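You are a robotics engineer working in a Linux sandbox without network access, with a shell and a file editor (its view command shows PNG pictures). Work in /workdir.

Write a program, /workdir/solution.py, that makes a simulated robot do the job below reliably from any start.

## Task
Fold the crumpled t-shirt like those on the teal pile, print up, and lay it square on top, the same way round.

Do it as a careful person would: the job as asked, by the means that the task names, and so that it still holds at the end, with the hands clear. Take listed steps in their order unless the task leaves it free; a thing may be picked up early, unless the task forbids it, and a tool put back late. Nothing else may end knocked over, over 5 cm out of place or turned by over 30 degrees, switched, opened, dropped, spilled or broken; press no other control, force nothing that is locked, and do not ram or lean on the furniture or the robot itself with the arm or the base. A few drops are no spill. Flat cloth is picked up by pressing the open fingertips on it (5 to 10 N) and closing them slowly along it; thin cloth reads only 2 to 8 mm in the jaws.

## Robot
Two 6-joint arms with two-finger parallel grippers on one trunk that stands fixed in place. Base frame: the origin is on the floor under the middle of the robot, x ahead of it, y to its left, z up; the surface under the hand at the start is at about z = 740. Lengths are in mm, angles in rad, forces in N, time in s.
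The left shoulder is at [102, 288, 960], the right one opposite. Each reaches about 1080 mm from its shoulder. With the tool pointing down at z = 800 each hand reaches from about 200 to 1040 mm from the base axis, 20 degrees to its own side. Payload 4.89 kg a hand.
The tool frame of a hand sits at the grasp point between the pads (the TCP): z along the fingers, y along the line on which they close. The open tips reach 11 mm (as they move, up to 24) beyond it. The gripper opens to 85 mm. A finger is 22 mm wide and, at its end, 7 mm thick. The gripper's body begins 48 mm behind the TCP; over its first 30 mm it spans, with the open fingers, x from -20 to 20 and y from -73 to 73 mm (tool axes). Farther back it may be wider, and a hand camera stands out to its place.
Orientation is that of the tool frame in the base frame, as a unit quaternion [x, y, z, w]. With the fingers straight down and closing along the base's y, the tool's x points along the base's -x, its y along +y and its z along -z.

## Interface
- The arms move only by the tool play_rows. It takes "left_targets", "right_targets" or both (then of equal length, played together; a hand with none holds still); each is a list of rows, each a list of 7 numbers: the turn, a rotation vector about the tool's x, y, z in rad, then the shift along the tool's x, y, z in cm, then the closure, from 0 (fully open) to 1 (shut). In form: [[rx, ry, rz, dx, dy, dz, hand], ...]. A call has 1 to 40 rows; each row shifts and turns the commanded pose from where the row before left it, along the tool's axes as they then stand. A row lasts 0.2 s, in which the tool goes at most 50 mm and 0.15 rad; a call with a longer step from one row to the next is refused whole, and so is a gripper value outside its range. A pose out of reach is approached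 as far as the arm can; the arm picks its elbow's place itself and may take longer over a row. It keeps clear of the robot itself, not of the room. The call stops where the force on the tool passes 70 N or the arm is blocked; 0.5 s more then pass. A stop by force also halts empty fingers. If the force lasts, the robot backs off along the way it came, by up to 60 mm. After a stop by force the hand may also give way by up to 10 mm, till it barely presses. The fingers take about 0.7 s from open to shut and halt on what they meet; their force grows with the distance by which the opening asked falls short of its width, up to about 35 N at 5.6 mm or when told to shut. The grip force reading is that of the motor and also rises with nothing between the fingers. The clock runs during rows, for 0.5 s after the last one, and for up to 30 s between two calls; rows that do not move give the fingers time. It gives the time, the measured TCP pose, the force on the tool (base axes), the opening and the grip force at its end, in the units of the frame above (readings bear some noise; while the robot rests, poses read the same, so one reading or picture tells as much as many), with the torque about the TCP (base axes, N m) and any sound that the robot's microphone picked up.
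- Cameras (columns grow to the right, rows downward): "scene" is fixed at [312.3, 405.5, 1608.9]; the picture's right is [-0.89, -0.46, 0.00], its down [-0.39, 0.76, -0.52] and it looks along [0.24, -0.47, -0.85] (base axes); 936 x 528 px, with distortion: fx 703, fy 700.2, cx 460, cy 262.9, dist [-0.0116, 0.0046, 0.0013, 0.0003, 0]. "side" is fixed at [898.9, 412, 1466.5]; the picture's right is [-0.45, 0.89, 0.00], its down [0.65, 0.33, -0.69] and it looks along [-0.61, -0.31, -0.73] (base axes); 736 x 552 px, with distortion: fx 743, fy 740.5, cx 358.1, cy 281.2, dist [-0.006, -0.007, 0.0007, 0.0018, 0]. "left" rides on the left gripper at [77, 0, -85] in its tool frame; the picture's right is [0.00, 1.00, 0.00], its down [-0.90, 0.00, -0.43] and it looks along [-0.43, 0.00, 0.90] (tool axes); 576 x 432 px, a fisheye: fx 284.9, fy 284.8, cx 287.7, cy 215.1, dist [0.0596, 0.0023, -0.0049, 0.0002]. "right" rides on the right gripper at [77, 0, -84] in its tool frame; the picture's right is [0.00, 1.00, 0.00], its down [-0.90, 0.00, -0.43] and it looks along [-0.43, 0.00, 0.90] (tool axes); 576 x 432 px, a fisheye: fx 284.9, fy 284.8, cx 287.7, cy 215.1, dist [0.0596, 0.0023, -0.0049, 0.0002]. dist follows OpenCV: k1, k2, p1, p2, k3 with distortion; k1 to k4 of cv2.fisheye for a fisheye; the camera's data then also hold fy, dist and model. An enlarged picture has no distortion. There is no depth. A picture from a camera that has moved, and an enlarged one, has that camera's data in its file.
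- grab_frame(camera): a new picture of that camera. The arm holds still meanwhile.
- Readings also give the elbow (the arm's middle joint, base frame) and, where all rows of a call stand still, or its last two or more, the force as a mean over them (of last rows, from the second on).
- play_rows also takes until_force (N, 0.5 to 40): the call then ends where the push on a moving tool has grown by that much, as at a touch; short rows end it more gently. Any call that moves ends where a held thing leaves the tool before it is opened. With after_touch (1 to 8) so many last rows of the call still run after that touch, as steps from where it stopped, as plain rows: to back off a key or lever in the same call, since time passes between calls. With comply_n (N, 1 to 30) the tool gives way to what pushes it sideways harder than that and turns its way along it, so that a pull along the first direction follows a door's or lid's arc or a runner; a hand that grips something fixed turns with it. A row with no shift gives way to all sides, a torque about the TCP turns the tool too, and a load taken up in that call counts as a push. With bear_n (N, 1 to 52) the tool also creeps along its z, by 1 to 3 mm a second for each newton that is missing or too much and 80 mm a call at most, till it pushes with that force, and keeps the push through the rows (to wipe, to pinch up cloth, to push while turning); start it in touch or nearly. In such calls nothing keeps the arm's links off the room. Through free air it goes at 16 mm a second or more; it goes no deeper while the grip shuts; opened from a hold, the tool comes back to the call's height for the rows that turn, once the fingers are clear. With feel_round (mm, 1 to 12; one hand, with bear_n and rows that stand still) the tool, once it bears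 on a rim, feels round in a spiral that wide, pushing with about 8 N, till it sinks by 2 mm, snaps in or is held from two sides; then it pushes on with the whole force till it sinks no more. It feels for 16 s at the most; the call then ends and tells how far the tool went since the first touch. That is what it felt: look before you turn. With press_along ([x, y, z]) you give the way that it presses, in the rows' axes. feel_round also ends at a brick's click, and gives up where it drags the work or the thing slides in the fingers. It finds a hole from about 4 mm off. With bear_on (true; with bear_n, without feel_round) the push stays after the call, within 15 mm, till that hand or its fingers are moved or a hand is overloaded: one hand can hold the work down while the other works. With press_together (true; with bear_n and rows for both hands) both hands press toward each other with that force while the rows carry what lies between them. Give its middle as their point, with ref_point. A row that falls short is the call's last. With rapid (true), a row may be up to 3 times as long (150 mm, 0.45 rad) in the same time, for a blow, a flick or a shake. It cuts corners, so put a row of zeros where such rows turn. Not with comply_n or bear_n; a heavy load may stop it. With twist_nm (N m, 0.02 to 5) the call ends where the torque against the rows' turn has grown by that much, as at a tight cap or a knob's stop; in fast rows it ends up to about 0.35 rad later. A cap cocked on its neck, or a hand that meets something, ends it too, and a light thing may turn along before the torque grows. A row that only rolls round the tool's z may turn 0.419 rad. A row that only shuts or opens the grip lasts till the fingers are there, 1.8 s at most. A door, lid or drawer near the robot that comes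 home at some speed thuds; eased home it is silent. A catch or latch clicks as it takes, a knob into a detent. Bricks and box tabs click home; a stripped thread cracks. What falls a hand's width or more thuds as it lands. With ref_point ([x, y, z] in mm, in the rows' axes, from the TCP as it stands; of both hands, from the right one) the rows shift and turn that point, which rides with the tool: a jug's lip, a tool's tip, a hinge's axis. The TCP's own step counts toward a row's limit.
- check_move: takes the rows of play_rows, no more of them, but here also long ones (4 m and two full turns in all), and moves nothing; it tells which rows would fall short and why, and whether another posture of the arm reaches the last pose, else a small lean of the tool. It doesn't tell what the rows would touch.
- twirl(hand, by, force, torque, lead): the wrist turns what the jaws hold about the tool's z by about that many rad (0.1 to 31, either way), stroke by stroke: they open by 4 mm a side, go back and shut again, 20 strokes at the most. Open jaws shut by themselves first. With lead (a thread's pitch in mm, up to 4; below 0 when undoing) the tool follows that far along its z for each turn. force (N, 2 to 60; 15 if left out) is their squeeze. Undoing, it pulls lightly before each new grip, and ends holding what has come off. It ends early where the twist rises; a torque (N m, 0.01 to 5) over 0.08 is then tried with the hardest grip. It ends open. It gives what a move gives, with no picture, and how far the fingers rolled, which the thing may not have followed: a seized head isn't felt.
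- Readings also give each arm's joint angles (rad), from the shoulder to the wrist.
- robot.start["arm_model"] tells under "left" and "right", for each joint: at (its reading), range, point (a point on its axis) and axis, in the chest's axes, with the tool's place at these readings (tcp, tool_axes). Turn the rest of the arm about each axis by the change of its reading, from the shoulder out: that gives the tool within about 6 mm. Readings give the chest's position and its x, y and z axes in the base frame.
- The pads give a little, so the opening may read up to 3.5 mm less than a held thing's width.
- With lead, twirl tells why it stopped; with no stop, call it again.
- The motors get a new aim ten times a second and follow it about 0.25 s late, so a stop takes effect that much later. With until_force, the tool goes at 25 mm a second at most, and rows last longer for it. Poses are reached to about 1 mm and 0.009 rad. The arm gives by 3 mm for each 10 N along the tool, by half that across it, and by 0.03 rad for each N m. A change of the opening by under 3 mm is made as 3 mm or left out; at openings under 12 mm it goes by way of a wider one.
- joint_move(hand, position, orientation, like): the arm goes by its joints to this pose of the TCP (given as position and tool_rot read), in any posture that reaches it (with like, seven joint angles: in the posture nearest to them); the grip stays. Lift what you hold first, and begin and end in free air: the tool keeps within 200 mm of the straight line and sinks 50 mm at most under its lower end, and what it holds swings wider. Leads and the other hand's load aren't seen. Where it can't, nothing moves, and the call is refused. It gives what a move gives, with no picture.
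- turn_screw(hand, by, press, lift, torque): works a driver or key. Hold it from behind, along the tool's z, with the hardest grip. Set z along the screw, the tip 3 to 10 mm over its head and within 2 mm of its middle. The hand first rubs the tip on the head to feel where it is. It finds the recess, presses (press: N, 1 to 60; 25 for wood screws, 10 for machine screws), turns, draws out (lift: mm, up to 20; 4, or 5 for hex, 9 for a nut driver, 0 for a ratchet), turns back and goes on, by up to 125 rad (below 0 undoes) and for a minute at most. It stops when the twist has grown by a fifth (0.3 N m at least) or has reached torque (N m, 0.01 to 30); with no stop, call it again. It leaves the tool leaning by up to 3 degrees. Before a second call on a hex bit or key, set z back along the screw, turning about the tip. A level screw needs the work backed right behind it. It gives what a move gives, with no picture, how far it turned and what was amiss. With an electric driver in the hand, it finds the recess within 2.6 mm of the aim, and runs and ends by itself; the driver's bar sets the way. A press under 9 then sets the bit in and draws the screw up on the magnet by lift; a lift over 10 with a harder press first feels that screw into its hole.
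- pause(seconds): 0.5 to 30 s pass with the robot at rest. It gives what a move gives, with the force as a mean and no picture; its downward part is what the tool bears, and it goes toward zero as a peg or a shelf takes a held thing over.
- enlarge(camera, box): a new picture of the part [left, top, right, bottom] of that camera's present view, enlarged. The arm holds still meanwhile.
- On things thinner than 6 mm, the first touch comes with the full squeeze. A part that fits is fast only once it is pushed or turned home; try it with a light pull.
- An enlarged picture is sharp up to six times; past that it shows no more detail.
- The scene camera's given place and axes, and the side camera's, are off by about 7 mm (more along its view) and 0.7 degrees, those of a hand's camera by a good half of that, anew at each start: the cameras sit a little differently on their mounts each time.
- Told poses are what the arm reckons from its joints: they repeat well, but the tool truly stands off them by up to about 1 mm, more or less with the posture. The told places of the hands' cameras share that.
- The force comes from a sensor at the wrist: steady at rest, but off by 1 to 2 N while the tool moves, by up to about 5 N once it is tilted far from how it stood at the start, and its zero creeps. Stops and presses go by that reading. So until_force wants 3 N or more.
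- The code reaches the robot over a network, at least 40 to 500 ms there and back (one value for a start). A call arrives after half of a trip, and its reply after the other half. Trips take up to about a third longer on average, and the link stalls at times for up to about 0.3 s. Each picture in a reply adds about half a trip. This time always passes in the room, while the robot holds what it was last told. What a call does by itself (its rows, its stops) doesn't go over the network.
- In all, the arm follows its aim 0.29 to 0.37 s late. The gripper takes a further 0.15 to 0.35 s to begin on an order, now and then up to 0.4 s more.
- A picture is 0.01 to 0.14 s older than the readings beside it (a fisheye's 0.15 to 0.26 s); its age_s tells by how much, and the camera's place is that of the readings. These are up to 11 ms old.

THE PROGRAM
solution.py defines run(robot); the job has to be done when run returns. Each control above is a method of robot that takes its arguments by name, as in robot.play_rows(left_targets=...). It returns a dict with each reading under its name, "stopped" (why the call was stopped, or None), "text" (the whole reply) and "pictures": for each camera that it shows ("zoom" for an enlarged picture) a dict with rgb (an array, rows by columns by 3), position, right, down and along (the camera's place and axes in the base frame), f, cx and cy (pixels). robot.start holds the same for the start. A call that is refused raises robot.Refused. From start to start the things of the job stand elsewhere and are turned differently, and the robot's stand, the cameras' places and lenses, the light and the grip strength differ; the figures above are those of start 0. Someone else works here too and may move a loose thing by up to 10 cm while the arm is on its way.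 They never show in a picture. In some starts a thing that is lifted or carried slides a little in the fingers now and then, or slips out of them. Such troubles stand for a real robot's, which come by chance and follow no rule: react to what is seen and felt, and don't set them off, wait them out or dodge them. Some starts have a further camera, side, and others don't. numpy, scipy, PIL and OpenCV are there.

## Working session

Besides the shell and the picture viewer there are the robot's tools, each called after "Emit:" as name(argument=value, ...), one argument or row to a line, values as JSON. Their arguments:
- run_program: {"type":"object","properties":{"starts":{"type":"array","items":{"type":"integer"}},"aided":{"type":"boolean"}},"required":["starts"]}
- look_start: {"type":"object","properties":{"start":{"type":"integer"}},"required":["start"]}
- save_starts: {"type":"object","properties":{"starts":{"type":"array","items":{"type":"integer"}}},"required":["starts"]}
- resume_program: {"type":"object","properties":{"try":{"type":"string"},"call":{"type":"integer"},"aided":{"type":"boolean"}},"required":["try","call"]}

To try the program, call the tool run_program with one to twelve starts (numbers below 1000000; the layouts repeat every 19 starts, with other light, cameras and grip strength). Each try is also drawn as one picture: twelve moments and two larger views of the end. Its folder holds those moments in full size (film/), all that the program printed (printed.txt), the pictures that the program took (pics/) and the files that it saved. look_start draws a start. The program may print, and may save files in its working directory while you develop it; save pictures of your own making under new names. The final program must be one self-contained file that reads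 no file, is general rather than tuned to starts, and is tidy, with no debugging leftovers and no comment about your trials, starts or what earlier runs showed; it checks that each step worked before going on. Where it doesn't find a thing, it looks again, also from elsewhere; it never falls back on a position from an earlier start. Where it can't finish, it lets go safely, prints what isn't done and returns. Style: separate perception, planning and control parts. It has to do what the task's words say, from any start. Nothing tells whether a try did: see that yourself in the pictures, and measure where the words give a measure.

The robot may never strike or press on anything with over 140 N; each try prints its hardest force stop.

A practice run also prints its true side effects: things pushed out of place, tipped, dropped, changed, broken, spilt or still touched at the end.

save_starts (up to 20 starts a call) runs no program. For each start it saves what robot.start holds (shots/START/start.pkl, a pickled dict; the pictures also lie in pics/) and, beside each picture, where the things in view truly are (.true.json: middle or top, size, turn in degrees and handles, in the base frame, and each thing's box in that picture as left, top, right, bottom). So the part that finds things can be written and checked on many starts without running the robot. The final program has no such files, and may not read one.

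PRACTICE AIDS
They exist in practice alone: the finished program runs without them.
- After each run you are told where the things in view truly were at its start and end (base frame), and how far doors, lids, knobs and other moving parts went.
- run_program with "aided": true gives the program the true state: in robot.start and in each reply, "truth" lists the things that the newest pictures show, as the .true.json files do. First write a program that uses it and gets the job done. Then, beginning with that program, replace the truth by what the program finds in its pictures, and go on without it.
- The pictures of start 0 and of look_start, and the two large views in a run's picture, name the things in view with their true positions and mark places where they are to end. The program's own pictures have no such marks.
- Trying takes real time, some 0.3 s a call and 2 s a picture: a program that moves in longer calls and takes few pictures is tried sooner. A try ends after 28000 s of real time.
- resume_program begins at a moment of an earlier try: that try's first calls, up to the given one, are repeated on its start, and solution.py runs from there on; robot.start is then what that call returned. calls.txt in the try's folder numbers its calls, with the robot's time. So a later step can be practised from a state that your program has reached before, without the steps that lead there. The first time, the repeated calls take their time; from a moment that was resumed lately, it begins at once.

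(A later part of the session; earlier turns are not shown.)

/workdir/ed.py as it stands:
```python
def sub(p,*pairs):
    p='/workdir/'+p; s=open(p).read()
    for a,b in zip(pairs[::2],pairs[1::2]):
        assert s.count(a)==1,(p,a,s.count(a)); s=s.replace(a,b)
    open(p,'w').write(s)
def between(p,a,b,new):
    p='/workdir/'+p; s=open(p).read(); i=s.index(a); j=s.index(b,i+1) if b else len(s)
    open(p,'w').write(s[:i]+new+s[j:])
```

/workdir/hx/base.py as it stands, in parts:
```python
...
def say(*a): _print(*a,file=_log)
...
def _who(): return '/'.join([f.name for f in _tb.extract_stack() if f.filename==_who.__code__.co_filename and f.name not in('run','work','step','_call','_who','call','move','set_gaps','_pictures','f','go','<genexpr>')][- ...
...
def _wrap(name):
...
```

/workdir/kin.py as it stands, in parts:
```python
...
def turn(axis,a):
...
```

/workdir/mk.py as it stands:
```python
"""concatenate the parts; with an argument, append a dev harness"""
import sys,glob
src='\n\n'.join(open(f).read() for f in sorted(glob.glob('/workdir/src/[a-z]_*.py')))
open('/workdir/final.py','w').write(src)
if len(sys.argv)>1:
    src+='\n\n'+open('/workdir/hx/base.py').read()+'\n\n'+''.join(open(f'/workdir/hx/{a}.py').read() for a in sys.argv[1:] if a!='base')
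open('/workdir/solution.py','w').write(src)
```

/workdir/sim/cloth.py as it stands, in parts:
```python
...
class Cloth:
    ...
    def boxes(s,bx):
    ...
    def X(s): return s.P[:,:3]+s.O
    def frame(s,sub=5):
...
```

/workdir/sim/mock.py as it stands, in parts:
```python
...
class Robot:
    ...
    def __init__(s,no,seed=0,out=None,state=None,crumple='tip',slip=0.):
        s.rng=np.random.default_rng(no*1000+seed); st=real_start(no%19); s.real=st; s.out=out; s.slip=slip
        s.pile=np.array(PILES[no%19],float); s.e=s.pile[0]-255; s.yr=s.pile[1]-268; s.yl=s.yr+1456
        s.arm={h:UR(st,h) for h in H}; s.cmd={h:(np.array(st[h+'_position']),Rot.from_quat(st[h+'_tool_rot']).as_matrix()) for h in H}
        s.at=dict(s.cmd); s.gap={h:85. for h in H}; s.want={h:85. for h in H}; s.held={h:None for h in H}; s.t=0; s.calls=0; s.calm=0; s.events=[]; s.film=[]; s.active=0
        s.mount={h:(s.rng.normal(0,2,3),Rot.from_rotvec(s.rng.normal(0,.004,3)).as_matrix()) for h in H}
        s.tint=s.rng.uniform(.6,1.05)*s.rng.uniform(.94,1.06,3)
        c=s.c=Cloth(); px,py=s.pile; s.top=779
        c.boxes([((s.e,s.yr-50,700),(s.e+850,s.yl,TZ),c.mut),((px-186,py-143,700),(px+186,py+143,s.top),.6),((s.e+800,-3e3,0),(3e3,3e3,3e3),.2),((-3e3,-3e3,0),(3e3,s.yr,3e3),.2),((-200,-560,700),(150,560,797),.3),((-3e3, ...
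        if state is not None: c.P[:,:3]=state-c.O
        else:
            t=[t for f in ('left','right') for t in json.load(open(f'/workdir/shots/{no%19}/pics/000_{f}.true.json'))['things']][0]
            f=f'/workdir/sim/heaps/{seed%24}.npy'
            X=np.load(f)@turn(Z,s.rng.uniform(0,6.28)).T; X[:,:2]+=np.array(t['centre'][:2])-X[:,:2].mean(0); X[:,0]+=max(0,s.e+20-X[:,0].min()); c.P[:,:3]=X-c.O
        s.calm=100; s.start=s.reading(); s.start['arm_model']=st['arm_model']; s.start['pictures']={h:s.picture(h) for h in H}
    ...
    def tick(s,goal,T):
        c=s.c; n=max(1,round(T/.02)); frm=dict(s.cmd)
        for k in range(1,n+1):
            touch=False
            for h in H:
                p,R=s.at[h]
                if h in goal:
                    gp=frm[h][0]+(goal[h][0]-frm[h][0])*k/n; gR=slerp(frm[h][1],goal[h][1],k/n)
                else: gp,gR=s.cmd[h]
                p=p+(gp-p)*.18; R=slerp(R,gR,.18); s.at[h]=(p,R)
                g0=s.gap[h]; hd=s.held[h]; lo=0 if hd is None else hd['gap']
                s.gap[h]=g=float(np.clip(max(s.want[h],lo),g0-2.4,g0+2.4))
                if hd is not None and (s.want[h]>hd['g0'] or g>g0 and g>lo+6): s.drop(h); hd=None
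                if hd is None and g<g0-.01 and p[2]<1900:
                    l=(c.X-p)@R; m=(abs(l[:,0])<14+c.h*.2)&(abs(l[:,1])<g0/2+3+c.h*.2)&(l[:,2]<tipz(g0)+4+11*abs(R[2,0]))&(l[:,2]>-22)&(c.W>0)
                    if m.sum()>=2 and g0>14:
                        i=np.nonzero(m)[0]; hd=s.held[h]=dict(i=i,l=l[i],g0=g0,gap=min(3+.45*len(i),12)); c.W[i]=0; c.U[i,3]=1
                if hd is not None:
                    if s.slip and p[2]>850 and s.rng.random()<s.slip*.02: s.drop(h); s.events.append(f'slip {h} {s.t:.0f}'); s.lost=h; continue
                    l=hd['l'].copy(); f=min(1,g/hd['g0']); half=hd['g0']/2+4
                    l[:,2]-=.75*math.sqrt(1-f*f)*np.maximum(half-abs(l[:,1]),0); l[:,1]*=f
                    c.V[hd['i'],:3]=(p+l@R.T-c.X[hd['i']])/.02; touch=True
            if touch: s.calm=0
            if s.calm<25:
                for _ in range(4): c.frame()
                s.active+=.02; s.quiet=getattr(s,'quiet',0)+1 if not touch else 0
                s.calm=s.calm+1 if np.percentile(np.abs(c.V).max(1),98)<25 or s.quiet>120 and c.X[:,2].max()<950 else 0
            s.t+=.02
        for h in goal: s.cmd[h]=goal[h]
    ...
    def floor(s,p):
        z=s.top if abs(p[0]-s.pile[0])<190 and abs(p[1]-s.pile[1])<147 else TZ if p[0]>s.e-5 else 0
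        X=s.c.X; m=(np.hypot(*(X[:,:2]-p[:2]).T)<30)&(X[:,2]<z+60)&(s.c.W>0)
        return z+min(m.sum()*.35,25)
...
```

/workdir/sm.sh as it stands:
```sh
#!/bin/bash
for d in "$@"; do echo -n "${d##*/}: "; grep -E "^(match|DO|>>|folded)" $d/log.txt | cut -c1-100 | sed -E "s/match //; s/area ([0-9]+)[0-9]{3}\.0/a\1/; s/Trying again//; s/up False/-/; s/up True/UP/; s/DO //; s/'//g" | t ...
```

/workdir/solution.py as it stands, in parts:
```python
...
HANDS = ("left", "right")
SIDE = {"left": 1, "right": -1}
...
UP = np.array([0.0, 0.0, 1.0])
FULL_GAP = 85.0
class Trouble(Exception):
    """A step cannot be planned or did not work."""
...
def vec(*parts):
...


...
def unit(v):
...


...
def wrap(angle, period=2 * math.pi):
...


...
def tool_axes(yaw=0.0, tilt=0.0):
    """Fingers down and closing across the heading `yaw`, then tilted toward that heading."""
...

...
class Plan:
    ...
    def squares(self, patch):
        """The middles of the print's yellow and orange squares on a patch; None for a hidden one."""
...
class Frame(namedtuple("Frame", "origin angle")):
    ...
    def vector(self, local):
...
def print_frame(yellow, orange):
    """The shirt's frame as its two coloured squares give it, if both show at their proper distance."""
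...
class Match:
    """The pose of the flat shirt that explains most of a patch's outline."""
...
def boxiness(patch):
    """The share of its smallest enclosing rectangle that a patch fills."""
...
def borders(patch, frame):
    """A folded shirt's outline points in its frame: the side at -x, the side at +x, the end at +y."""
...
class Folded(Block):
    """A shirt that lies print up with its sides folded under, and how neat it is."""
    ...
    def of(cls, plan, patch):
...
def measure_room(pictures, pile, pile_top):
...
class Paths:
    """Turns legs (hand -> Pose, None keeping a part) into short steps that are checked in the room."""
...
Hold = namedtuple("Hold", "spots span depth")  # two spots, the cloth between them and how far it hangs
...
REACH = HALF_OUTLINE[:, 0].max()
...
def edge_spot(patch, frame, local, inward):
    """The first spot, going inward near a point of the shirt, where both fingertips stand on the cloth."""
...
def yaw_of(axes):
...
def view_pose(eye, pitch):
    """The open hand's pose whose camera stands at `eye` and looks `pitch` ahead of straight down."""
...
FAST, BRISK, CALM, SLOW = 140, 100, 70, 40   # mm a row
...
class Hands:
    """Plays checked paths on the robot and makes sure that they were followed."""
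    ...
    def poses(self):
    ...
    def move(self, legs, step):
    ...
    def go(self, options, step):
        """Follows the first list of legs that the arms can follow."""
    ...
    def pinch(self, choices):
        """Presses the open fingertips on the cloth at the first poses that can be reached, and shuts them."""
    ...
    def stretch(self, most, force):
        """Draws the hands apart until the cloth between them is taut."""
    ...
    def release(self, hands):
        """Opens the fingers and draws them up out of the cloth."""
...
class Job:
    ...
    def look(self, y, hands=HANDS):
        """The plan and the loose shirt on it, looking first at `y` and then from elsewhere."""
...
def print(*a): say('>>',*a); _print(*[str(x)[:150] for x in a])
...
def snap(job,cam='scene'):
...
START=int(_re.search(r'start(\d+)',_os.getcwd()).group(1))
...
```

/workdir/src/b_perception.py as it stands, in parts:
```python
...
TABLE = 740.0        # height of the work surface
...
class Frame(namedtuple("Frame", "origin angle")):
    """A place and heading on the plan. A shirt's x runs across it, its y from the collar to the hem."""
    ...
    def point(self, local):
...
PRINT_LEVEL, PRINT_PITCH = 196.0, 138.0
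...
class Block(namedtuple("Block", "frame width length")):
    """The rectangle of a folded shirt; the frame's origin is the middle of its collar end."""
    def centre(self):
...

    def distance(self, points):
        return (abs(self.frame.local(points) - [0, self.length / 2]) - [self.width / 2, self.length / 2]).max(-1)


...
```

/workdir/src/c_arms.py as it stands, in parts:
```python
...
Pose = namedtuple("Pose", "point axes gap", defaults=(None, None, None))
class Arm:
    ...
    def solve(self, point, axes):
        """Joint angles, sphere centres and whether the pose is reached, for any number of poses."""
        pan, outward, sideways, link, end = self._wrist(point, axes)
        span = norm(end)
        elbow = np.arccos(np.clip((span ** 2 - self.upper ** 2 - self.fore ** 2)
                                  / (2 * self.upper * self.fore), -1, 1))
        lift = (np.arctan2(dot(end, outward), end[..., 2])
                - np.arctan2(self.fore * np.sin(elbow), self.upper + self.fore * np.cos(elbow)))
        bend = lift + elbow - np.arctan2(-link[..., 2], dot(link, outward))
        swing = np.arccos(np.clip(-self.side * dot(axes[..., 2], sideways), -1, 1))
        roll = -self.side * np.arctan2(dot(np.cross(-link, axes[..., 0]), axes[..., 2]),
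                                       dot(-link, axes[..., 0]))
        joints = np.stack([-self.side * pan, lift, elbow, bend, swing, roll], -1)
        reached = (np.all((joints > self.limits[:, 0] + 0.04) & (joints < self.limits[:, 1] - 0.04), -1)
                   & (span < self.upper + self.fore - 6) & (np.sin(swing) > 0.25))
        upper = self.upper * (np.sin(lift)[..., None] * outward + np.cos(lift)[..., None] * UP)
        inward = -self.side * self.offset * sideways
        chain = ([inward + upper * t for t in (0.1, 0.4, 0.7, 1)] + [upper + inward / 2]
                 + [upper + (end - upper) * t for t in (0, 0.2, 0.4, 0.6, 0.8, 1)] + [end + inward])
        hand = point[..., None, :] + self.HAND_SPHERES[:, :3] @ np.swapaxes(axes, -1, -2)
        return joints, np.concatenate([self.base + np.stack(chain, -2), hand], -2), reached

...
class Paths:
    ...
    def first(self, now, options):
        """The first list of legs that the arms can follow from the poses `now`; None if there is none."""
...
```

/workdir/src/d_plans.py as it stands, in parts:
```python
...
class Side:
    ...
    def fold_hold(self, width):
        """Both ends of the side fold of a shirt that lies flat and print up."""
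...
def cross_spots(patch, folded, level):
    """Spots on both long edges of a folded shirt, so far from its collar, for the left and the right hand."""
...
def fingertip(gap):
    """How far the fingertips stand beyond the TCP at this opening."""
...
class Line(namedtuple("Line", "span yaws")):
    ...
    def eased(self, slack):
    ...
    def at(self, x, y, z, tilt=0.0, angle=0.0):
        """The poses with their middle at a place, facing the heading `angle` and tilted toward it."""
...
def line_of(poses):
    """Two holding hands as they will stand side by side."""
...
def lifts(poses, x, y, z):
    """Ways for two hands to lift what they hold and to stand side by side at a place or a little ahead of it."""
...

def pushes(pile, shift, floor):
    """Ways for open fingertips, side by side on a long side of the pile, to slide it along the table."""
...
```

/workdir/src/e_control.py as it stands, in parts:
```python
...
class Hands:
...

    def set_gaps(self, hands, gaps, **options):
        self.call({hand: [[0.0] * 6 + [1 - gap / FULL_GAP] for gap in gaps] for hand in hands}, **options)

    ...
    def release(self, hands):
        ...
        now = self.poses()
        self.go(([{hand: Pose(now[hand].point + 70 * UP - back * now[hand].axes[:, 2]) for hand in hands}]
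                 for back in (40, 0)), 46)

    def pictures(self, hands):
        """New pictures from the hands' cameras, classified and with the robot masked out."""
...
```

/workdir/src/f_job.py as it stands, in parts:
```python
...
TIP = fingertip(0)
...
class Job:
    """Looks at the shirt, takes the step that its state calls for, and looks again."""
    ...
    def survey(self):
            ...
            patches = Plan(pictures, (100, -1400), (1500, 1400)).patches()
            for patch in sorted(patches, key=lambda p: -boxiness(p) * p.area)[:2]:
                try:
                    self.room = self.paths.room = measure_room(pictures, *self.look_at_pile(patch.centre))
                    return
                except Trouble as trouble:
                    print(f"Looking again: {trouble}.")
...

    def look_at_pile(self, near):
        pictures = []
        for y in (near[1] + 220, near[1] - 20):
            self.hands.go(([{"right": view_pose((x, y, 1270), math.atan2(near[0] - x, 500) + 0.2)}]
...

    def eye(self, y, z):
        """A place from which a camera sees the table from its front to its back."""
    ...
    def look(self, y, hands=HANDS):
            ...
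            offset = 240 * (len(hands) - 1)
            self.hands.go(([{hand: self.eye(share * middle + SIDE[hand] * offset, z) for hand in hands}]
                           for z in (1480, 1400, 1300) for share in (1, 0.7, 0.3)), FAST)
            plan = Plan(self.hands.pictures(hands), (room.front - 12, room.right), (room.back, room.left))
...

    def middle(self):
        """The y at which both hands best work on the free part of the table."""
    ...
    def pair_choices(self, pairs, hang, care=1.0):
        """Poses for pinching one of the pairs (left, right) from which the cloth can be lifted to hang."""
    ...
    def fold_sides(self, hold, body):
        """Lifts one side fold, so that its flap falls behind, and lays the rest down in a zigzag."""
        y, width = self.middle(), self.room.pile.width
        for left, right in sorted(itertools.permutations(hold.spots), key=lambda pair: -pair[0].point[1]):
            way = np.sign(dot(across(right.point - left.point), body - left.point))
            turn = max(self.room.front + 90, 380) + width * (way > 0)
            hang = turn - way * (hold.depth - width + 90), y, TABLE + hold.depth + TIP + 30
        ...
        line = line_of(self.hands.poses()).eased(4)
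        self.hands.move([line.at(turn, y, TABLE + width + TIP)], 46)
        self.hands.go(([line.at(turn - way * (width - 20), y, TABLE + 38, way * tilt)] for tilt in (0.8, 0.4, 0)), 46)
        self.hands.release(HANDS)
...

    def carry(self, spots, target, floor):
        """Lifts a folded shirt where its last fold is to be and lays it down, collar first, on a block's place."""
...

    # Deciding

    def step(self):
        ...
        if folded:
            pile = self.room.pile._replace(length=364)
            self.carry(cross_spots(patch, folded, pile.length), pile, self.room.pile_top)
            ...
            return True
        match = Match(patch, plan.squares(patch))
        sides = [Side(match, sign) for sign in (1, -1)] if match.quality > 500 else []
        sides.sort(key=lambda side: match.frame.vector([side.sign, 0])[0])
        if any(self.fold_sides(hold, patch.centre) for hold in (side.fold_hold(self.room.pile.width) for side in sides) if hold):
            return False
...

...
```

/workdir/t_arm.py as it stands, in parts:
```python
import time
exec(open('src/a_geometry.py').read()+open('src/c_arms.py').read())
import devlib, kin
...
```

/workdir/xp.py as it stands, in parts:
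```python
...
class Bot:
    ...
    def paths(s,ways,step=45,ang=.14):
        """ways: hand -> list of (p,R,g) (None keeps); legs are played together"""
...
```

```bash
cd /workdir && export OMP_NUM_THREADS=1 && python3 - <<'E'
from ed import *
sub('src/c_arms.py','''& (span < self.upper + self.fore - 6) & (np.sin(swing) > 0.25))''','''& (span < self.upper + self.fore - 6) & (span > 175) & (np.sin(swing) > 0.25))''')
sub('src/b_perception.py','''    def distance(self, points):
        return (abs''','''    def moved(self, shift):
        return Block(Frame(self.frame.origin + shift, self.frame.angle), self.width, self.length)

    def distance(self, points):
        return (abs''')
between('src/d_plans.py','def pushes','','''def lays(line, target, floor):
    """Ways for two hands to lay a hanging folded shirt on a block's place, its collar first."""
    angle = wrap(target.frame.angle - math.pi / 2)
    start, end = target.frame.point([0, -25]), target.frame.point([0, target.length - 18])
    top = floor + target.length + fingertip(0)
    for tilt in (0.8, 0.55, 0.3):
        yield [line.at(*start, top + 40, 0, angle), line.at(*start, top, 0, angle), line.at(*end, floor + 36, tilt, angle)]


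def pushes(pile, shift):
    """Ways for open fingertips, side by side on a long side of the pile, to slide it along the table."""
    way = unit(shift)
    touch = pile.centre() - way * (pile.width / 2)
    for tilt, hand in itertools.product((0.45, 0.3, 0.15, 0, -0.12, -0.24), HANDS[::-1]):
        axes = tool_axes(-math.pi / 2, -tilt * np.sign(way[1]))
        tips = vec(touch - 11 * math.cos(tilt) * way, TABLE + 5 + 11 * abs(math.sin(tilt)))
        yield [{hand: Pose(tips - fingertip(FULL_GAP) * axes[:, 2] + vec(step, rise), axes, FULL_GAP)}
               for step, rise in ((-25 * way, 130), (-25 * way, 0), (shift, 0), (shift - 30 * way, 0), (shift - 30 * way, 130))]
''')
sub('src/f_job.py','turn = max(self.room.front + 90, 380) + width * (way > 0)','turn = max(self.room.front + 60, 450) + width * (way > 0)',
'TABLE + width + TIP)], 46)','TABLE + width + TIP + 20)], 46)','turn - way * (width - 20)','turn - way * (width - 10)',
'y, width = self.middle(), self.room.pile.width','y, width = self.middle(), self.size().width',
'side.fold_hold(self.room.pile.width)','side.fold_hold(self.size().width)')
between('src/f_job.py','    def carry','    # Deciding','''    def carry(self, patch, folded, target, floor):
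        """Lifts a folded shirt where its last fold is to be and lays it down on a block's place."""
        spots = cross_spots(patch, folded, target.length)
        hang = 540, np.clip(folded.centre()[1], -150, 150), self.room.pile_top + target.length + TIP + 40
        choices = self.pair_choices([(spots["left"], spots["right"])], hang, care=4)
        if not choices:
            raise Trouble("the hands cannot take the folded shirt")
        self.hands.pinch(choices)
        self.hands.go(lifts(self.hands.poses(), *hang), CALM)
        self.hands.stretch(target.width + 10, 3)
        self.hands.go(lays(line_of(self.hands.poses()).eased(2), target, floor), SLOW)
        self.hands.release(HANDS)

    # The pile

    def size(self):
        """The block that the folded shirt is to fill."""
        return self.room.pile._replace(width=284, length=364)

    def note_pile(self, pile):
        self.room = self.paths.room = self.room._replace(pile=pile)

    def places(self):
        """Where the pile and, on the table to its left, the folded shirt are best within reach of both hands."""
        room, pile = self.room, self.size()
        y = min(np.interp(pile.centre()[0], (450, 750), (0, -165)), room.left - 500)
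        stand = pile.moved([0, y - pile.centre()[1]])
        return stand, Block(Frame(vec(max(room.front + 40, 380) + pile.length, y + 340), math.pi / 2), *pile[1:])

    def slide_pile(self, goal):
        pile = self.room.pile
        shift = goal - pile.centre()
        self.paths.room = self.room._replace(pile_top=TABLE)
        try:
            legs = self.paths.first(self.hands.poses(), pushes(pile, shift))
            if not legs:
                raise Trouble("no hand can slide the pile")
            self.hands.move(legs[:1], FAST)
            self.hands.move(legs[1:], 30)
            pile = pile.moved(shift)
        finally:
            self.note_pile(pile)

    def stack(self, patch, folded):
        stand, bench = self.places()
        if stand.distance(patch.outline).min() < 25:
            self.carry(patch, folded, bench, TABLE)
            return False
        home = self.room.pile.centre()
        self.slide_pile(stand.centre())
        self.note_pile(self.look_at_pile(stand.centre())[0])
        self.carry(patch, folded, self.size(), self.room.pile_top)
        self.look_at_pile(self.room.pile.centre())
        self.slide_pile(home)
        self.look_at_pile(home)
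        return True

''')
between('src/f_job.py','            pile = self.room.pile._replace(length=364)','        match = Match','''            return self.stack(patch, folded)
''')
sub('src/f_job.py','''        for y in (near[1] + 220, near[1] - 20):''','''        for y in near[1] + np.array([220, -20] if near[1] < -280 else [60, -180]):''')
# the mock's pile follows pushing fingers
sub('sim/mock.py','''        c.boxes([((s.e,s.yr-50''','''        s.setboxes=lambda px,py:c.boxes([((s.e,s.yr-50''','''        if state is not None''','''        s.setboxes(px,py)
        if state is not None''','''                g0=s.gap[h]; hd''','''                tp=p+R[:,2]*11
                if s.gap[h]>80 and tp[2]<TZ+16 and abs(tp[0]-s.pile[0])<150 and 120<abs(tp[1]-s.pile[1])<153:
                    d=(153-abs(tp[1]-s.pile[1]))*np.sign(s.pile[1]-tp[1]); X=c.X
                    if (abs(X[:,:2].mean(0)-s.pile)<150).all(): c.P[:,1]+=d
                    s.pile[1]+=d; s.setboxes(*s.pile)
                g0=s.gap[h]; hd''','''if abs(p[0]-s.pile[0])<190 and abs(p[1]-s.pile[1])<147 else''','''if abs(p[0]-s.pile[0])<186 and abs(p[1]-s.pile[1])<147 and p[2]>785 else''')
E
cat >> hx/base.py <<'E'
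_wrap('slide_pile')
_lp=Job.look_at_pile
def _lap(s,near):
    p,t=_lp(s,near); say('pile',p.centre().round(),round(math.degrees(p.frame.angle),1),np.round(p[1:]),round(t),'print',p.frame.point([0,PRINT_LEVEL]).round()); return p,t
Job.look_at_pile=_lap
E
sed -i 's/(match|DO|>>|folded)/(match|DO|>>|folded|pile)/' sm.sh
python3 mk.py base && timeout 550 python3 loc.py solution.py t 3 7:3 14:3 12:3; W=1100 ./sm.sh loc/t_start{3_3,7_3,14_3,12_3}
```

```text
7:3 real 72 sim 280 active 184 open 0.56  [] 
3:3 real 83 sim 255 active 183 open 0.52  [] 
12:3 real 48 sim 187 active 121 open 0.52  [] 
14:3 real 120 sim 375 active 291 open 0.55  [] 
t_start3_3: pile [ 454. -322.] 90.4 [294. 384.] 774 print [ 450. -322.];298 - a58 [, ];draw_out;1097 UP a192 [sc, s];open_out;606 - a236 [shc, hc];open_out;1603 UP a298 [sc, shc];fold_sides;folded [593. 287.] 178.6 w 252 l 654 off 17 jut 7 box 0.92;carry;>> : the hands cannot get there.;draw_out;506 - a104 [hc, hc];draw_out;522 - a81 [c, hc];draw_out;>> : the hands cannot get there.;339 - a63 [, ];draw_out;>> : the hands cannot get there.;277 - a43 [, s];draw_out;393 - a77 [, s];draw_out;377 - a110 [shc, ];draw_out;>> Not done: the shirt is not folded on the pile.;

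t_start7_3: pile [ 757. -530.] 89.9 [295. 386.] 783 print [ 753. -530.];329 - a59 [, ];draw_out;1157 UP a206 [shc, ];open_out;911 - a272 [shc, hc];open_out;1675 UP a293 [hc, hc];open_out;1143 - a290 [shc, hc];open_out;1525 UP a293 [shc, hc];fold_sides;folded [698.  80.] 179.9 w 270 l 660 off -13 jut 20 box 0.89;carry;905 UP a133 [s, s];draw_out;607 - a182 [c, ];draw_out;452 - a102 [hc, ];draw_out;936 - a197 [sc, s];open_out;1722 UP a296 [shc, hc];fold_sides;folded [704.  79.] -178.5 w 262 l 653 off -17 jut 5 box 0.93;carry;868 UP a135 [, ];draw_out;>> Not done: the shirt is not folded on the pile.;

t_start14_3: pile [ 558. -929.] 89.9 [295. 386.] 778 print [ 555. -929.];319 - a58 [, hc];draw_out;640 - a170 [hc, c];draw_out;472 - a143 [c, hc];draw_out;494 - a157 [c, ];draw_out;704 - a152 [, c];draw_out;453 - a151 [, hc];draw_out;549 - a153 [sc, ];open_out;473 - a120 [hc, ];draw_out;582 - a188 [hc, ];draw_out;497 - a140 [c, c];draw_out;470 - a141 [c, s];draw_out;572 UP a140 [s, ];draw_out;529 - a86 [hc, hc];draw_out;773 UP a154 [s, ];draw_out;>> Not done: the shirt is not folded on the pile.;

t_start12_3: pile [ 460. -629.] 90.2 [294. 387.] 781 print [ 458. -629.];317 - a58 [hc, ];draw_out;579 - a195 [shc, hc];open_out;1025 - a290 [shc, c];open_out;1676 UP a298 [shc, hc];fold_sides;folded [580.   9.] -179.4 w 273 l 641 off -24 jut 18 box 0.89;carry;>> : the hands cannot get there.;draw_out;575 - a132 [s, s];draw_out;1349 UP a202 [sc, s];open_out;961 - a283 [shc, hc];open_out;1717 UP a302 [shc, hc];fold_sides;>> : the hands cannot get there.;>> : the hands cannot get there.;>> : the hands cannot get there.;>> : the hands cannot get there.;>> : the hands cannot get there.;>> Not done: the shirt is not folded on the pile.;
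```

```bash
cd /workdir && export OMP_NUM_THREADS=1 && python3 - <<'E'
from ed import *
sub('sim/mock.py','''        if state is not None: c.P[:,:3]=state-c.O
''','''        if os.environ.get('FLAT'):
            g=1 if seed%2 else -1; a=s.rng.normal(0,.05); X=np.c_[c.uv-[0,332],c.uv[:,0]*0]@turn(Z,a+(0 if g>0 else math.pi)).T
            c.P[:,:3]=X+[max(s.e+340,650),np.clip(0,py+590,s.yl-400),743]-c.O
        elif state is not None: c.P[:,:3]=state-c.O
''')
E
cat >> hx/base.py <<'E'
_why=[]; _ot=Paths.tracks
def _tracks(s,now,legs):
    try: return _ot(s,now,legs)
    except Trouble as t: _why.append(str(t)[4:]); raise
Paths.tracks=_tracks
_og=Hands.go
def go(s,options,step):
    del _why[:]
    try: return _og(s,options,step)
    except Trouble as t: say('WHY',_who(),dict(Counter(_why))); raise
Hands.go=go
E
sed -i 's/(match|DO|>>|folded|pile)/(match|DO|>>|folded|pile|WHY)/; s/cut -c1-100/cut -c1-160/' sm.sh
cat > hx/short.py <<'E'
ROUNDS=3
E
python3 mk.py short && FLAT=1 timeout 550 python3 loc.py solution.py t 3:2 7:3 14:3 12:2 1:3 16:2; W=1100 ./sm.sh loc/t_start{3_2,7_3,14_3,12_2,1_3,16_2}
```

```text
3:2 real 3 sim 14 active 0 open 1.01  [] 
14:3 real 3 sim 32 active 0 open 1.01  [] 
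12:2 real 4 sim 31 active 0 open 1.01  [] 
1:3 real 3 sim 22 active 0 open 1.01  ['FORCE right 10', 'FORCE right 20'] 
16:2 real 3 sim 32 active 0 open 1.01  [] 
7:3 real 18 sim 71 active 42 open 0.45  [] 
t_start3_2: pile [643. 268.] 6.2 [499. 680.] 720 print [659. 124.];308 - a22 [, ];WHY pinch {arms would meet: 120};>> : the hands cannot get there.;318 - a22 [, ];WHY pinch {arms would meet: 120};>> : the hands cannot get there.;>> Not done: the shirt is not folded on the pile.;

t_start7_3: >> Looking again: the piles print is not in view.;pile [ 757. -530.] 90.0 [294. 387.] 781 print [ 754. -530.];2743 UP a328 [shc, shc];fold_sides;folded [698.  77.] -179.8 w 269 l 658 off -14 jut 18 box 0.88;carry;911 UP a138 [s, s];draw_out;>> Not done: the shirt is not folded on the pile.;

t_start14_3: pile [ 653. -141.] -178.3 [642. 657.] 744 print [649.  -8.];folded [ 565. -941.] 89.7 w 326 l 391 off -5 jut 2 box 0.94;slide_pile;pile [ 657. -189.] -177.5 [649. 575.] 745 print [653. -98.];carry;>> : the hands cannot take the folded shirt.;folded [ 564. -941.] 89.7 w 326 l 389 off -5 jut 2 box 0.94;slide_pile;pile [ 658. -189.] -177.5 [647. 576.] 743 print [654. -97.];carry;>> : the hands cannot take the folded shirt.;>> Not done: the shirt is not folded on the pile.;

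t_start12_2: pile [647.   1.] 1.8 [583. 657.] 742 print [ 652. -131.];folded [ 459. -642.] 89.7 w 327 l 395 off -6 jut 2 box 0.95;slide_pile;pile [649. -58.] 2.1 [605. 555.] 743 print [ 652. -139.];carry;>> : the hands cannot take the folded shirt.;folded [ 459. -642.] 89.7 w 327 l 396 off -4 jut 2 box 0.95;slide_pile;pile [649. -59.] 2.2 [605. 556.] 742 print [ 652. -141.];carry;>> : the hands cannot take the folded shirt.;>> Not done: the shirt is not folded on the pile.;

t_start1_3: pile [741.  -3.] 178.4 [635. 657.] 742 print [745. 129.];folded [ 666. -641.] 89.9 w 324 l 392 off -6 jut 2 box 0.95;slide_pile;>> : a move was stopped: the force on the tool passed its limit.;folded [ 667. -641.] 89.9 w 324 l 393 off -5 jut 1 box 0.95;slide_pile;>> : a move was stopped: the force on the tool passed its limit.;>> Not done: the shirt is not folded on the pile.;

t_start16_2: pile [772.   5.] 10.4 [491. 688.] 744 print [ 799. -140.];folded [ 716. -694.] 89.8 w 320 l 394 off -6 jut 3 box 0.95;slide_pile;pile [782. -68.] 13.1 [533. 544.] 742 print [ 799. -142.];carry;>> : the hands cannot take the folded shirt.;folded [ 716. -694.] 89.7 w 320 l 394 off -12 jut 3 box 0.95;slide_pile;pile [782. -68.] 13.4 [528. 547.] 743 print [ 800. -143.];carry;>> : the hands cannot take the folded shirt.;>> Not done: the shirt is not folded on the pile.;
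```

```bash
cd /workdir && export OMP_NUM_THREADS=1 && python3 - <<'E'
from ed import *
sub('src/f_job.py','''            for patch in sorted(patches, key=lambda p: -boxiness(p) * p.area)[:2]:
                try:
                    self.room = self.paths.room = measure_room(pictures, *self.look_at_pile(patch.centre))
                    return
''','''            for patch in sorted(patches, key=lambda p: -boxiness(p))[:2]:
                try:
                    pile, top = self.look_at_pile(patch.centre)
                    if top < TABLE + 12 or pile.length > 480:
                        raise Trouble("that is not the pile")
                    self.room = self.paths.room = measure_room(pictures, pile, top)
                    return
''')
E
python3 mk.py short && FLAT=1 timeout 550 python3 loc.py solution.py t 3:2 7:3 14:3 12:2 1:3 16:2; W=1100 ./sm.sh loc/t_start{3_2,7_3,14_3,12_2,1_3,16_2}
```

```text
3:2 real 15 sim 55 active 35 open 0.48  [] 
7:3 real 18 sim 68 active 42 open 0.53  [] 
12:2 real 6 sim 26 active 14 open 0.54  [] 
14:3 real 11 sim 48 active 23 open 0.39  [] 
1:3 real 6 sim 26 active 14 open 0.54  [] 
16:2 real 16 sim 68 active 42 open 0.48  [] 
t_start3_2: pile [ 458. -331.] 89.6 [295. 384.] 779 print [ 454. -331.];2417 UP a323 [shc, shc];fold_sides;folded [580. 242.] -1.0 w 276 l 655 off 20 jut 15 box 0.9;carry;WHY stack/carry {left hand cannot reach that far: 3};>> : the hands cannot get there.;draw_out;>> Not done: the shirt is not folded on the pile.;

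t_start7_3: pile [ 757. -530.] 89.9 [295. 386.] 783 print [ 754. -530.];2741 UP a328 [shc, shc];fold_sides;folded [701.  78.] 179.3 w 265 l 659 off -7 jut 20 box 0.86;carry;908 UP a137 [s, s];draw_out;>> Not done: the shirt is not folded on the pile.;

t_start14_3: pile [ 557. -929.] 89.9 [295. 384.] 780 print [ 553. -929.];2713 UP a326 [shc, shc];fold_sides;folded [ 581. -116.] 180.3 w 277 l 658 off -16 jut 15 box 0.91;carry;folded [572.  75.] 85.8 w 362 l 352 off 63 jut 15 box 0.86;carry;>> : the right hand has no cloth.;>> Not done: the shirt is not folded on the pile.;

t_start12_2: pile [ 455. -630.] 89.8 [294. 385.] 778 print [ 451. -630.];2661 UP a326 [shc, shc];fold_sides;WHY fold_sides/release {left hand cannot reach that far: 2};>> : the hands cannot get there.;WHY recover/release {left hand cannot reach that far: 2};>> : the hands cannot get there.;WHY recover/release {left hand cannot reach that far: 2};>> : the hands cannot get there.;>> Not done: the shirt is not folded on the pile.;

t_start1_3: pile [ 659. -628.] 90.0 [294. 386.] 778 print [ 656. -628.];2605 UP a324 [shc, shc];fold_sides;WHY fold_sides/release {left hand cannot reach that far: 2};>> : the hands cannot get there.;WHY recover/release {left hand cannot reach that far: 2};>> : the hands cannot get there.;WHY recover/release {left hand cannot reach that far: 2};>> : the hands cannot get there.;>> Not done: the shirt is not folded on the pile.;

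t_start16_2: pile [ 705. -676.] 90.1 [293. 387.] 780 print [ 702. -676.];2675 UP a325 [shc, shc];fold_sides;folded [643. -17.] -0.6 w 273 l 657 off 16 jut 8 box 0.92;carry;813 UP a139 [s, ];draw_out;>> Not done: the shirt is not folded on the pile.;
```

View /workdir/loc/t_start7_3/film.png

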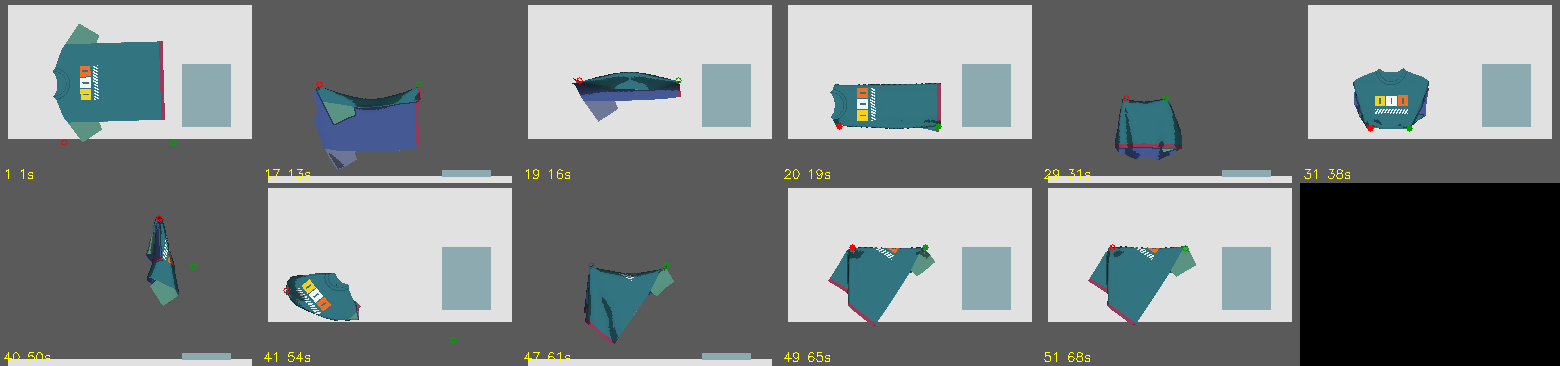

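```bash
cd /workdir && export OMP_NUM_THREADS=1 && python3 - <<'E'
from ed import *
sub('src/e_control.py','for back in (40, 0)), 46)','for back in (40, 0, -25)), 46)')
sub('src/e_control.py','Pose(now[hand].point + 70 * UP - back * now[hand].axes[:, 2])','Pose(now[hand].point + 70 * UP - back * now[hand].axes[:, 2])')
E
cat > hx/exp1.py <<'E'
MODE={13:'A',11:'B',12:'B',9:'A'}.get(START%19,'B')
def truth(job,tag):
    r=snap(job); say(tag,[{k:t.get(k) for k in('centre','size','own_corners','neck','lies_open')} for t in r.get('truth',[])[:1]])
def bench(job,length): return Block(Frame(vec(max(job.room.front+60,420)+length,job.middle()),math.pi/2),284,length)
_fs=Job.fold_sides
def close(job,c):
    H=job.hands; H.go(([{'left':view_pose((x,c[1]+30,1250),math.atan2(c[0]-x,500)+.1),'right':Pose(vec(420,-520,1250),tool_axes())}] for x in (c[0]-100,c[0]-200,400)),FAST); H.pictures(['left'])
def expA(job,hold,body):
    _fs(job,hold,body); plan,patch=job.look(job.middle()); f=Folded.of(plan,patch); truth(job,'strip')
    job.carry(patch,f,bench(job,364),TABLE); plan,patch=job.look(job.middle()); Folded.of(plan,patch); truth(job,'packet'); close(job,patch.centre)
def expB(job,match):
    H=job.hands; L=352; fr=print_frame(*job.sq) or match.frame; fr=match.frame; patch=match.patch
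    spots={h:edge_spot(patch,fr,[SIDE[h]*230,L],[-SIDE[h],0]) for h in HANDS}
    hang=540,job.middle(),TABLE+L+TIP+90
    H.pinch(job.pair_choices([(spots['left'],spots['right'])],hang,4)); H.go(lifts(H.poses(),*hang),CALM); H.stretch(480,3); snap(job)
    H.go(lays(line_of(H.poses()).eased(2),bench(job,L),TABLE),SLOW); H.release(HANDS)
    plan,patch=job.look(job.middle()); truth(job,'half'); fr=print_frame(*plan.squares(patch))
    end=np.median(borders(patch,fr)[2][:,1]); say('end',end); g=1 if job.middle()<0 else -1
    a=edge_spot(patch,fr,[g*142,34],[0,1]); a=a._replace(point=a.point+fr.vector([0,8]))
    _fs(job,Hold([a,edge_spot(patch,fr,[g*142,end],[0,-1])],end-34,142+REACH),patch.centre)
    plan,patch=job.look(job.middle()); Folded.of(plan,patch); truth(job,'packet'); close(job,patch.centre)
class Done(Exception): pass
_m2=Match.__init__
def _mm(s,patch,sq): _m2(s,patch,sq); Job.last=s; Job.sq=sq
Match.__init__=_mm
def fold_sides(job,hold,body):
    say('DO exp',MODE)
    try: expA(job,hold,body) if MODE=='A' else expB(job,job.last)
    except Trouble as t: print('exp',t)
    raise Done
Job.fold_sides=fold_sides
_run=run
ROUNDS=8
def run(robot):
    try: _run(robot)
    except Done: pass
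E
python3 mk.py exp1 && FLAT=1 timeout 550 python3 loc.py solution.py t 13:2 13:3 11:2 11:3 12:2 12:3; W=1100 ./sm.sh loc/t_start{13_2,13_3,11_2,11_3,12_2,12_3}
```

```text
13:2 real 10 sim 43 active 19 open 0.42  [] 
13:3 real 10 sim 43 active 19 open 0.42  [] 
11:2 real 5 sim 22 active 10 open 0.52  [] 
11:3 real 10 sim 45 active 21 open 0.26  [] 
12:2 real 11 sim 45 active 21 open 0.27  [] 
12:3 real 10 sim 45 active 20 open 0.27  [] 
t_start13_2: pile [ 501. -579.] 89.7 [296. 385.] 778 print [ 498. -579.];2571 UP a325 [shc, shc];exp A;fold_sides;folded [578.  -7.] -0.7 w 276 l 656 off 21 jut 14 box 0.91;carry;

t_start13_3: pile [ 508. -573.] 89.8 [293. 384.] 780 print [ 504. -573.];2454 UP a323 [shc, shc];exp A;fold_sides;folded [578.  35.] -179.6 w 275 l 653 off -23 jut 13 box 0.92;carry;

t_start11_2: pile [ 608. -576.] 90.1 [295. 385.] 783 print [ 604. -576.];2640 UP a326 [shc, shc];exp B;WHY expB/look {left hand cannot reach that far: 9};>> exp the hands cannot get there;

t_start11_3: pile [ 600. -571.] 89.9 [294. 384.] 773 print [ 596. -571.];2456 UP a321 [shc, shc];exp B;fold_sides;folded [589.  52.] 178.7 w 268 l 330 off 8 jut 3 box 0.93;

t_start12_2: pile [ 455. -630.] 89.8 [294. 385.] 778 print [ 451. -630.];2661 UP a326 [shc, shc];exp B;fold_sides;folded [599. -27.] -0.9 w 274 l 334 off 7 jut 5 box 0.92;

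t_start12_3: pile [ 460. -629.] 90.2 [294. 387.] 781 print [ 458. -629.];2543 UP a324 [shc, shc];exp B;fold_sides;folded [598. -27.] -1.2 w 277 l 333 off 11 jut 9 box 0.9;
```

View /workdir/loc/t_start11_3/film.png

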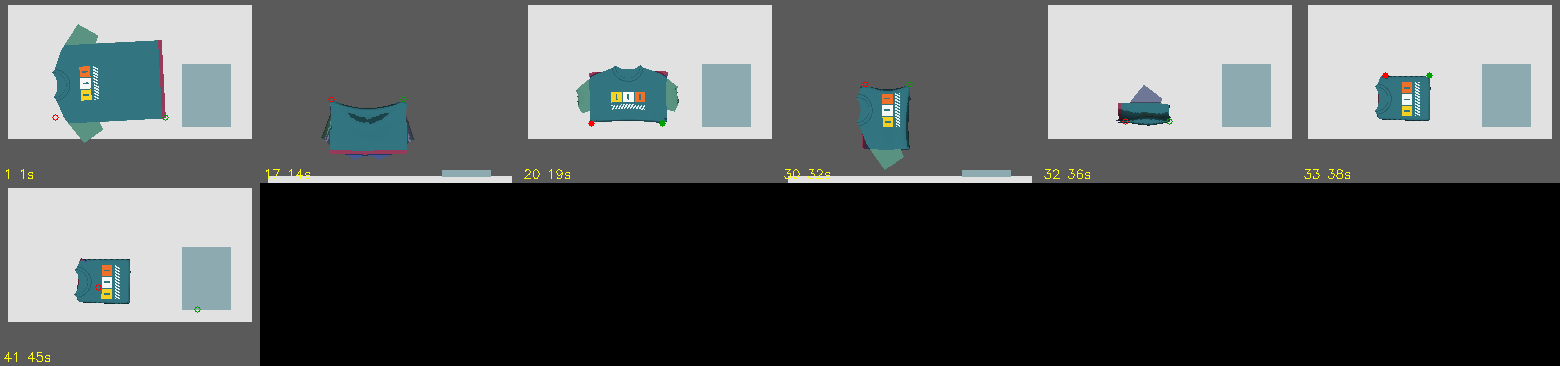

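```bash
cd /workdir && export OMP_NUM_THREADS=1 && python3 - <<'E'
from ed import *
sub('src/e_control.py','''    def set_gaps(''','''    def travel(self, goals):
        """Takes empty hands to the first of the goals (hand -> Pose) that they reach, straight or by a detour."""
        goals, now = list(goals), self.poses()
        detours = [[]] + [[{hand: Pose(vec(x, now[hand].point[1] + SIDE[hand] * out, max(now[hand].point[2], 1000)),
                                       tool_axes(yaw * yaw_of(now[hand].axes))) for hand in HANDS}]
                          for yaw, out, x in itertools.product((1, 0), (0, 150), (560, 680))]
        self.go((detour + [goal] for detour in detours for goal in goals), FAST)

    def set_gaps(''')
sub('src/f_job.py','''self.hands.go(([{hand: self.eye(share * middle + SIDE[hand] * offset, z) for hand in hands}]
                           for z in (1480, 1400, 1300) for share in (1, 0.7, 0.3)), FAST)''','''self.hands.travel({hand: self.eye(share * middle + SIDE[hand] * offset, z) for hand in hands}
                              for z in (1480, 1400, 1300) for share in (1, 0.7, 0.3))''')
sub('hx/exp1.py','L=352','L=360','fr.vector([0,8])','fr.vector([0,16])')
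E
python3 mk.py exp1 && FLAT=1 timeout 550 python3 loc.py solution.py t 11:2 12:3; W=1100 ./sm.sh loc/t_start{11_2,12_3}
```

```text
12:3 real 9 sim 45 active 21 open 0.34  [] 
11:2 real 9 sim 46 active 21 open 0.36  [] 
t_start11_2: pile [ 608. -576.] 90.1 [295. 385.] 783 print [ 604. -576.];2640 UP a326 [shc, shc];exp B;fold_sides;folded [592.  33.] -2.8 w 269 l 454 off 16 jut 15 box 0.85;

t_start12_3: pile [ 460. -629.] 90.2 [294. 387.] 781 print [ 458. -629.];2543 UP a324 [shc, shc];exp B;fold_sides;folded [596.  15.] -1.4 w 268 l 438 off 12 jut 21 box 0.84;
```

Emit:
run_program(
  starts=[13,11,12],
  aided=true,
)

```text
start 13: the program ran to its end; ended at 152 s after 79 calls; force stops 0; side effects: none; picture: runs/009_start13/film.png
truly, at the start (base frame, mm): teal t-shirt middle [623.0, 32.0, 781.0], its own corners (two of the hem, then the upper outer ends) [[483.0, 58.0, 742.0], [621.0, 50.0, 741.0], [548.0, -55.0, 743.0], [544.0, 101.0, 741.0]], the middle of its top edge [763.0, 42.0, 749.0], 13% lying open
truly, at the end (base frame, mm): teal t-shirt middle [718.0, -16.0, 746.0], its own corners (two of the hem, then the upper outer ends) [[870.0, 302.0, 744.0], [542.0, 310.0, 742.0], [426.0, -162.0, 741.0], [770.0, -190.0, 750.0]], the middle of its top edge [767.0, -302.0, 742.0], 83% lying open
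Trying again: the right hand has no cloth.
Trying again: the right hand has no cloth.
Not done: the shirt is not folded on the pile.

start 11: the program ran to its end; ended at 124 s after 66 calls; force stops 0; side effects: none; picture: runs/009_start11/film.png
truly, at the start (base frame, mm): teal t-shirt middle [678.0, 37.0, 781.0], its own corners (two of the hem, then the upper outer ends) [[552.0, 105.0, 742.0], [681.0, 55.0, 741.0], [579.0, -22.0, 743.0], [624.0, 127.0, 741.0]], the middle of its top edge [814.0, 3.0, 749.0], 13% lying open; folded teal t-shirt middle [602.0, -574.0, 769.0], turned -89.0 degrees; folded teal t-shirt middle [619.0, -569.0, 749.0], turned -91.0 degrees
truly, at the end (base frame, mm): teal t-shirt middle [749.0, -17.0, 746.0], its own corners (two of the hem, then the upper outer ends) [[874.0, 306.0, 742.0], [670.0, 137.0, 742.0], [411.0, -154.0, 744.0], [773.0, -177.0, 749.0]], the middle of its top edge [751.0, -318.0, 742.0], 69% lying open; folded teal t-shirt middle [602.0, -574.0, 769.0], turned -89.0 degrees; folded teal t-shirt middle [619.0, -569.0, 749.0], turned -91.0 degrees
Trying again: the right hand has no cloth.
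Trying again: the right hand has no cloth.
Trying again: the right hand has no cloth.
Not done: the shirt is not folded on the pile.

start 12: the program ran to its end; ended at 90 s after 45 calls; force stops 0; side effects: shop tee is still touched; picture: runs/009_start12/film.png
truly, at the start (base frame, mm): teal t-shirt middle [535.0, -89.0, 781.0], its own corners (two of the hem, then the upper outer ends) [[395.0, -59.0, 742.0], [533.0, -71.0, 741.0], [457.0, -174.0, 743.0], [458.0, -17.0, 741.0]], the middle of its top edge [675.0, -84.0, 749.0], 13% lying open; folded teal t-shirt middle [452.0, -624.0, 769.0], turned -89.0 degrees; folded teal t-shirt middle [469.0, -619.0, 749.0], turned -91.0 degrees
truly, at the end (base frame, mm): teal t-shirt middle [729.0, -34.0, 745.0], its own corners (two of the hem, then the upper outer ends) [[896.0, 309.0, 777.0], [560.0, 292.0, 742.0], [431.0, -169.0, 754.0], [771.0, -201.0, 750.0]], the middle of its top edge [756.0, -334.0, 742.0], 78% lying open
exp the left hand has no cloth
```

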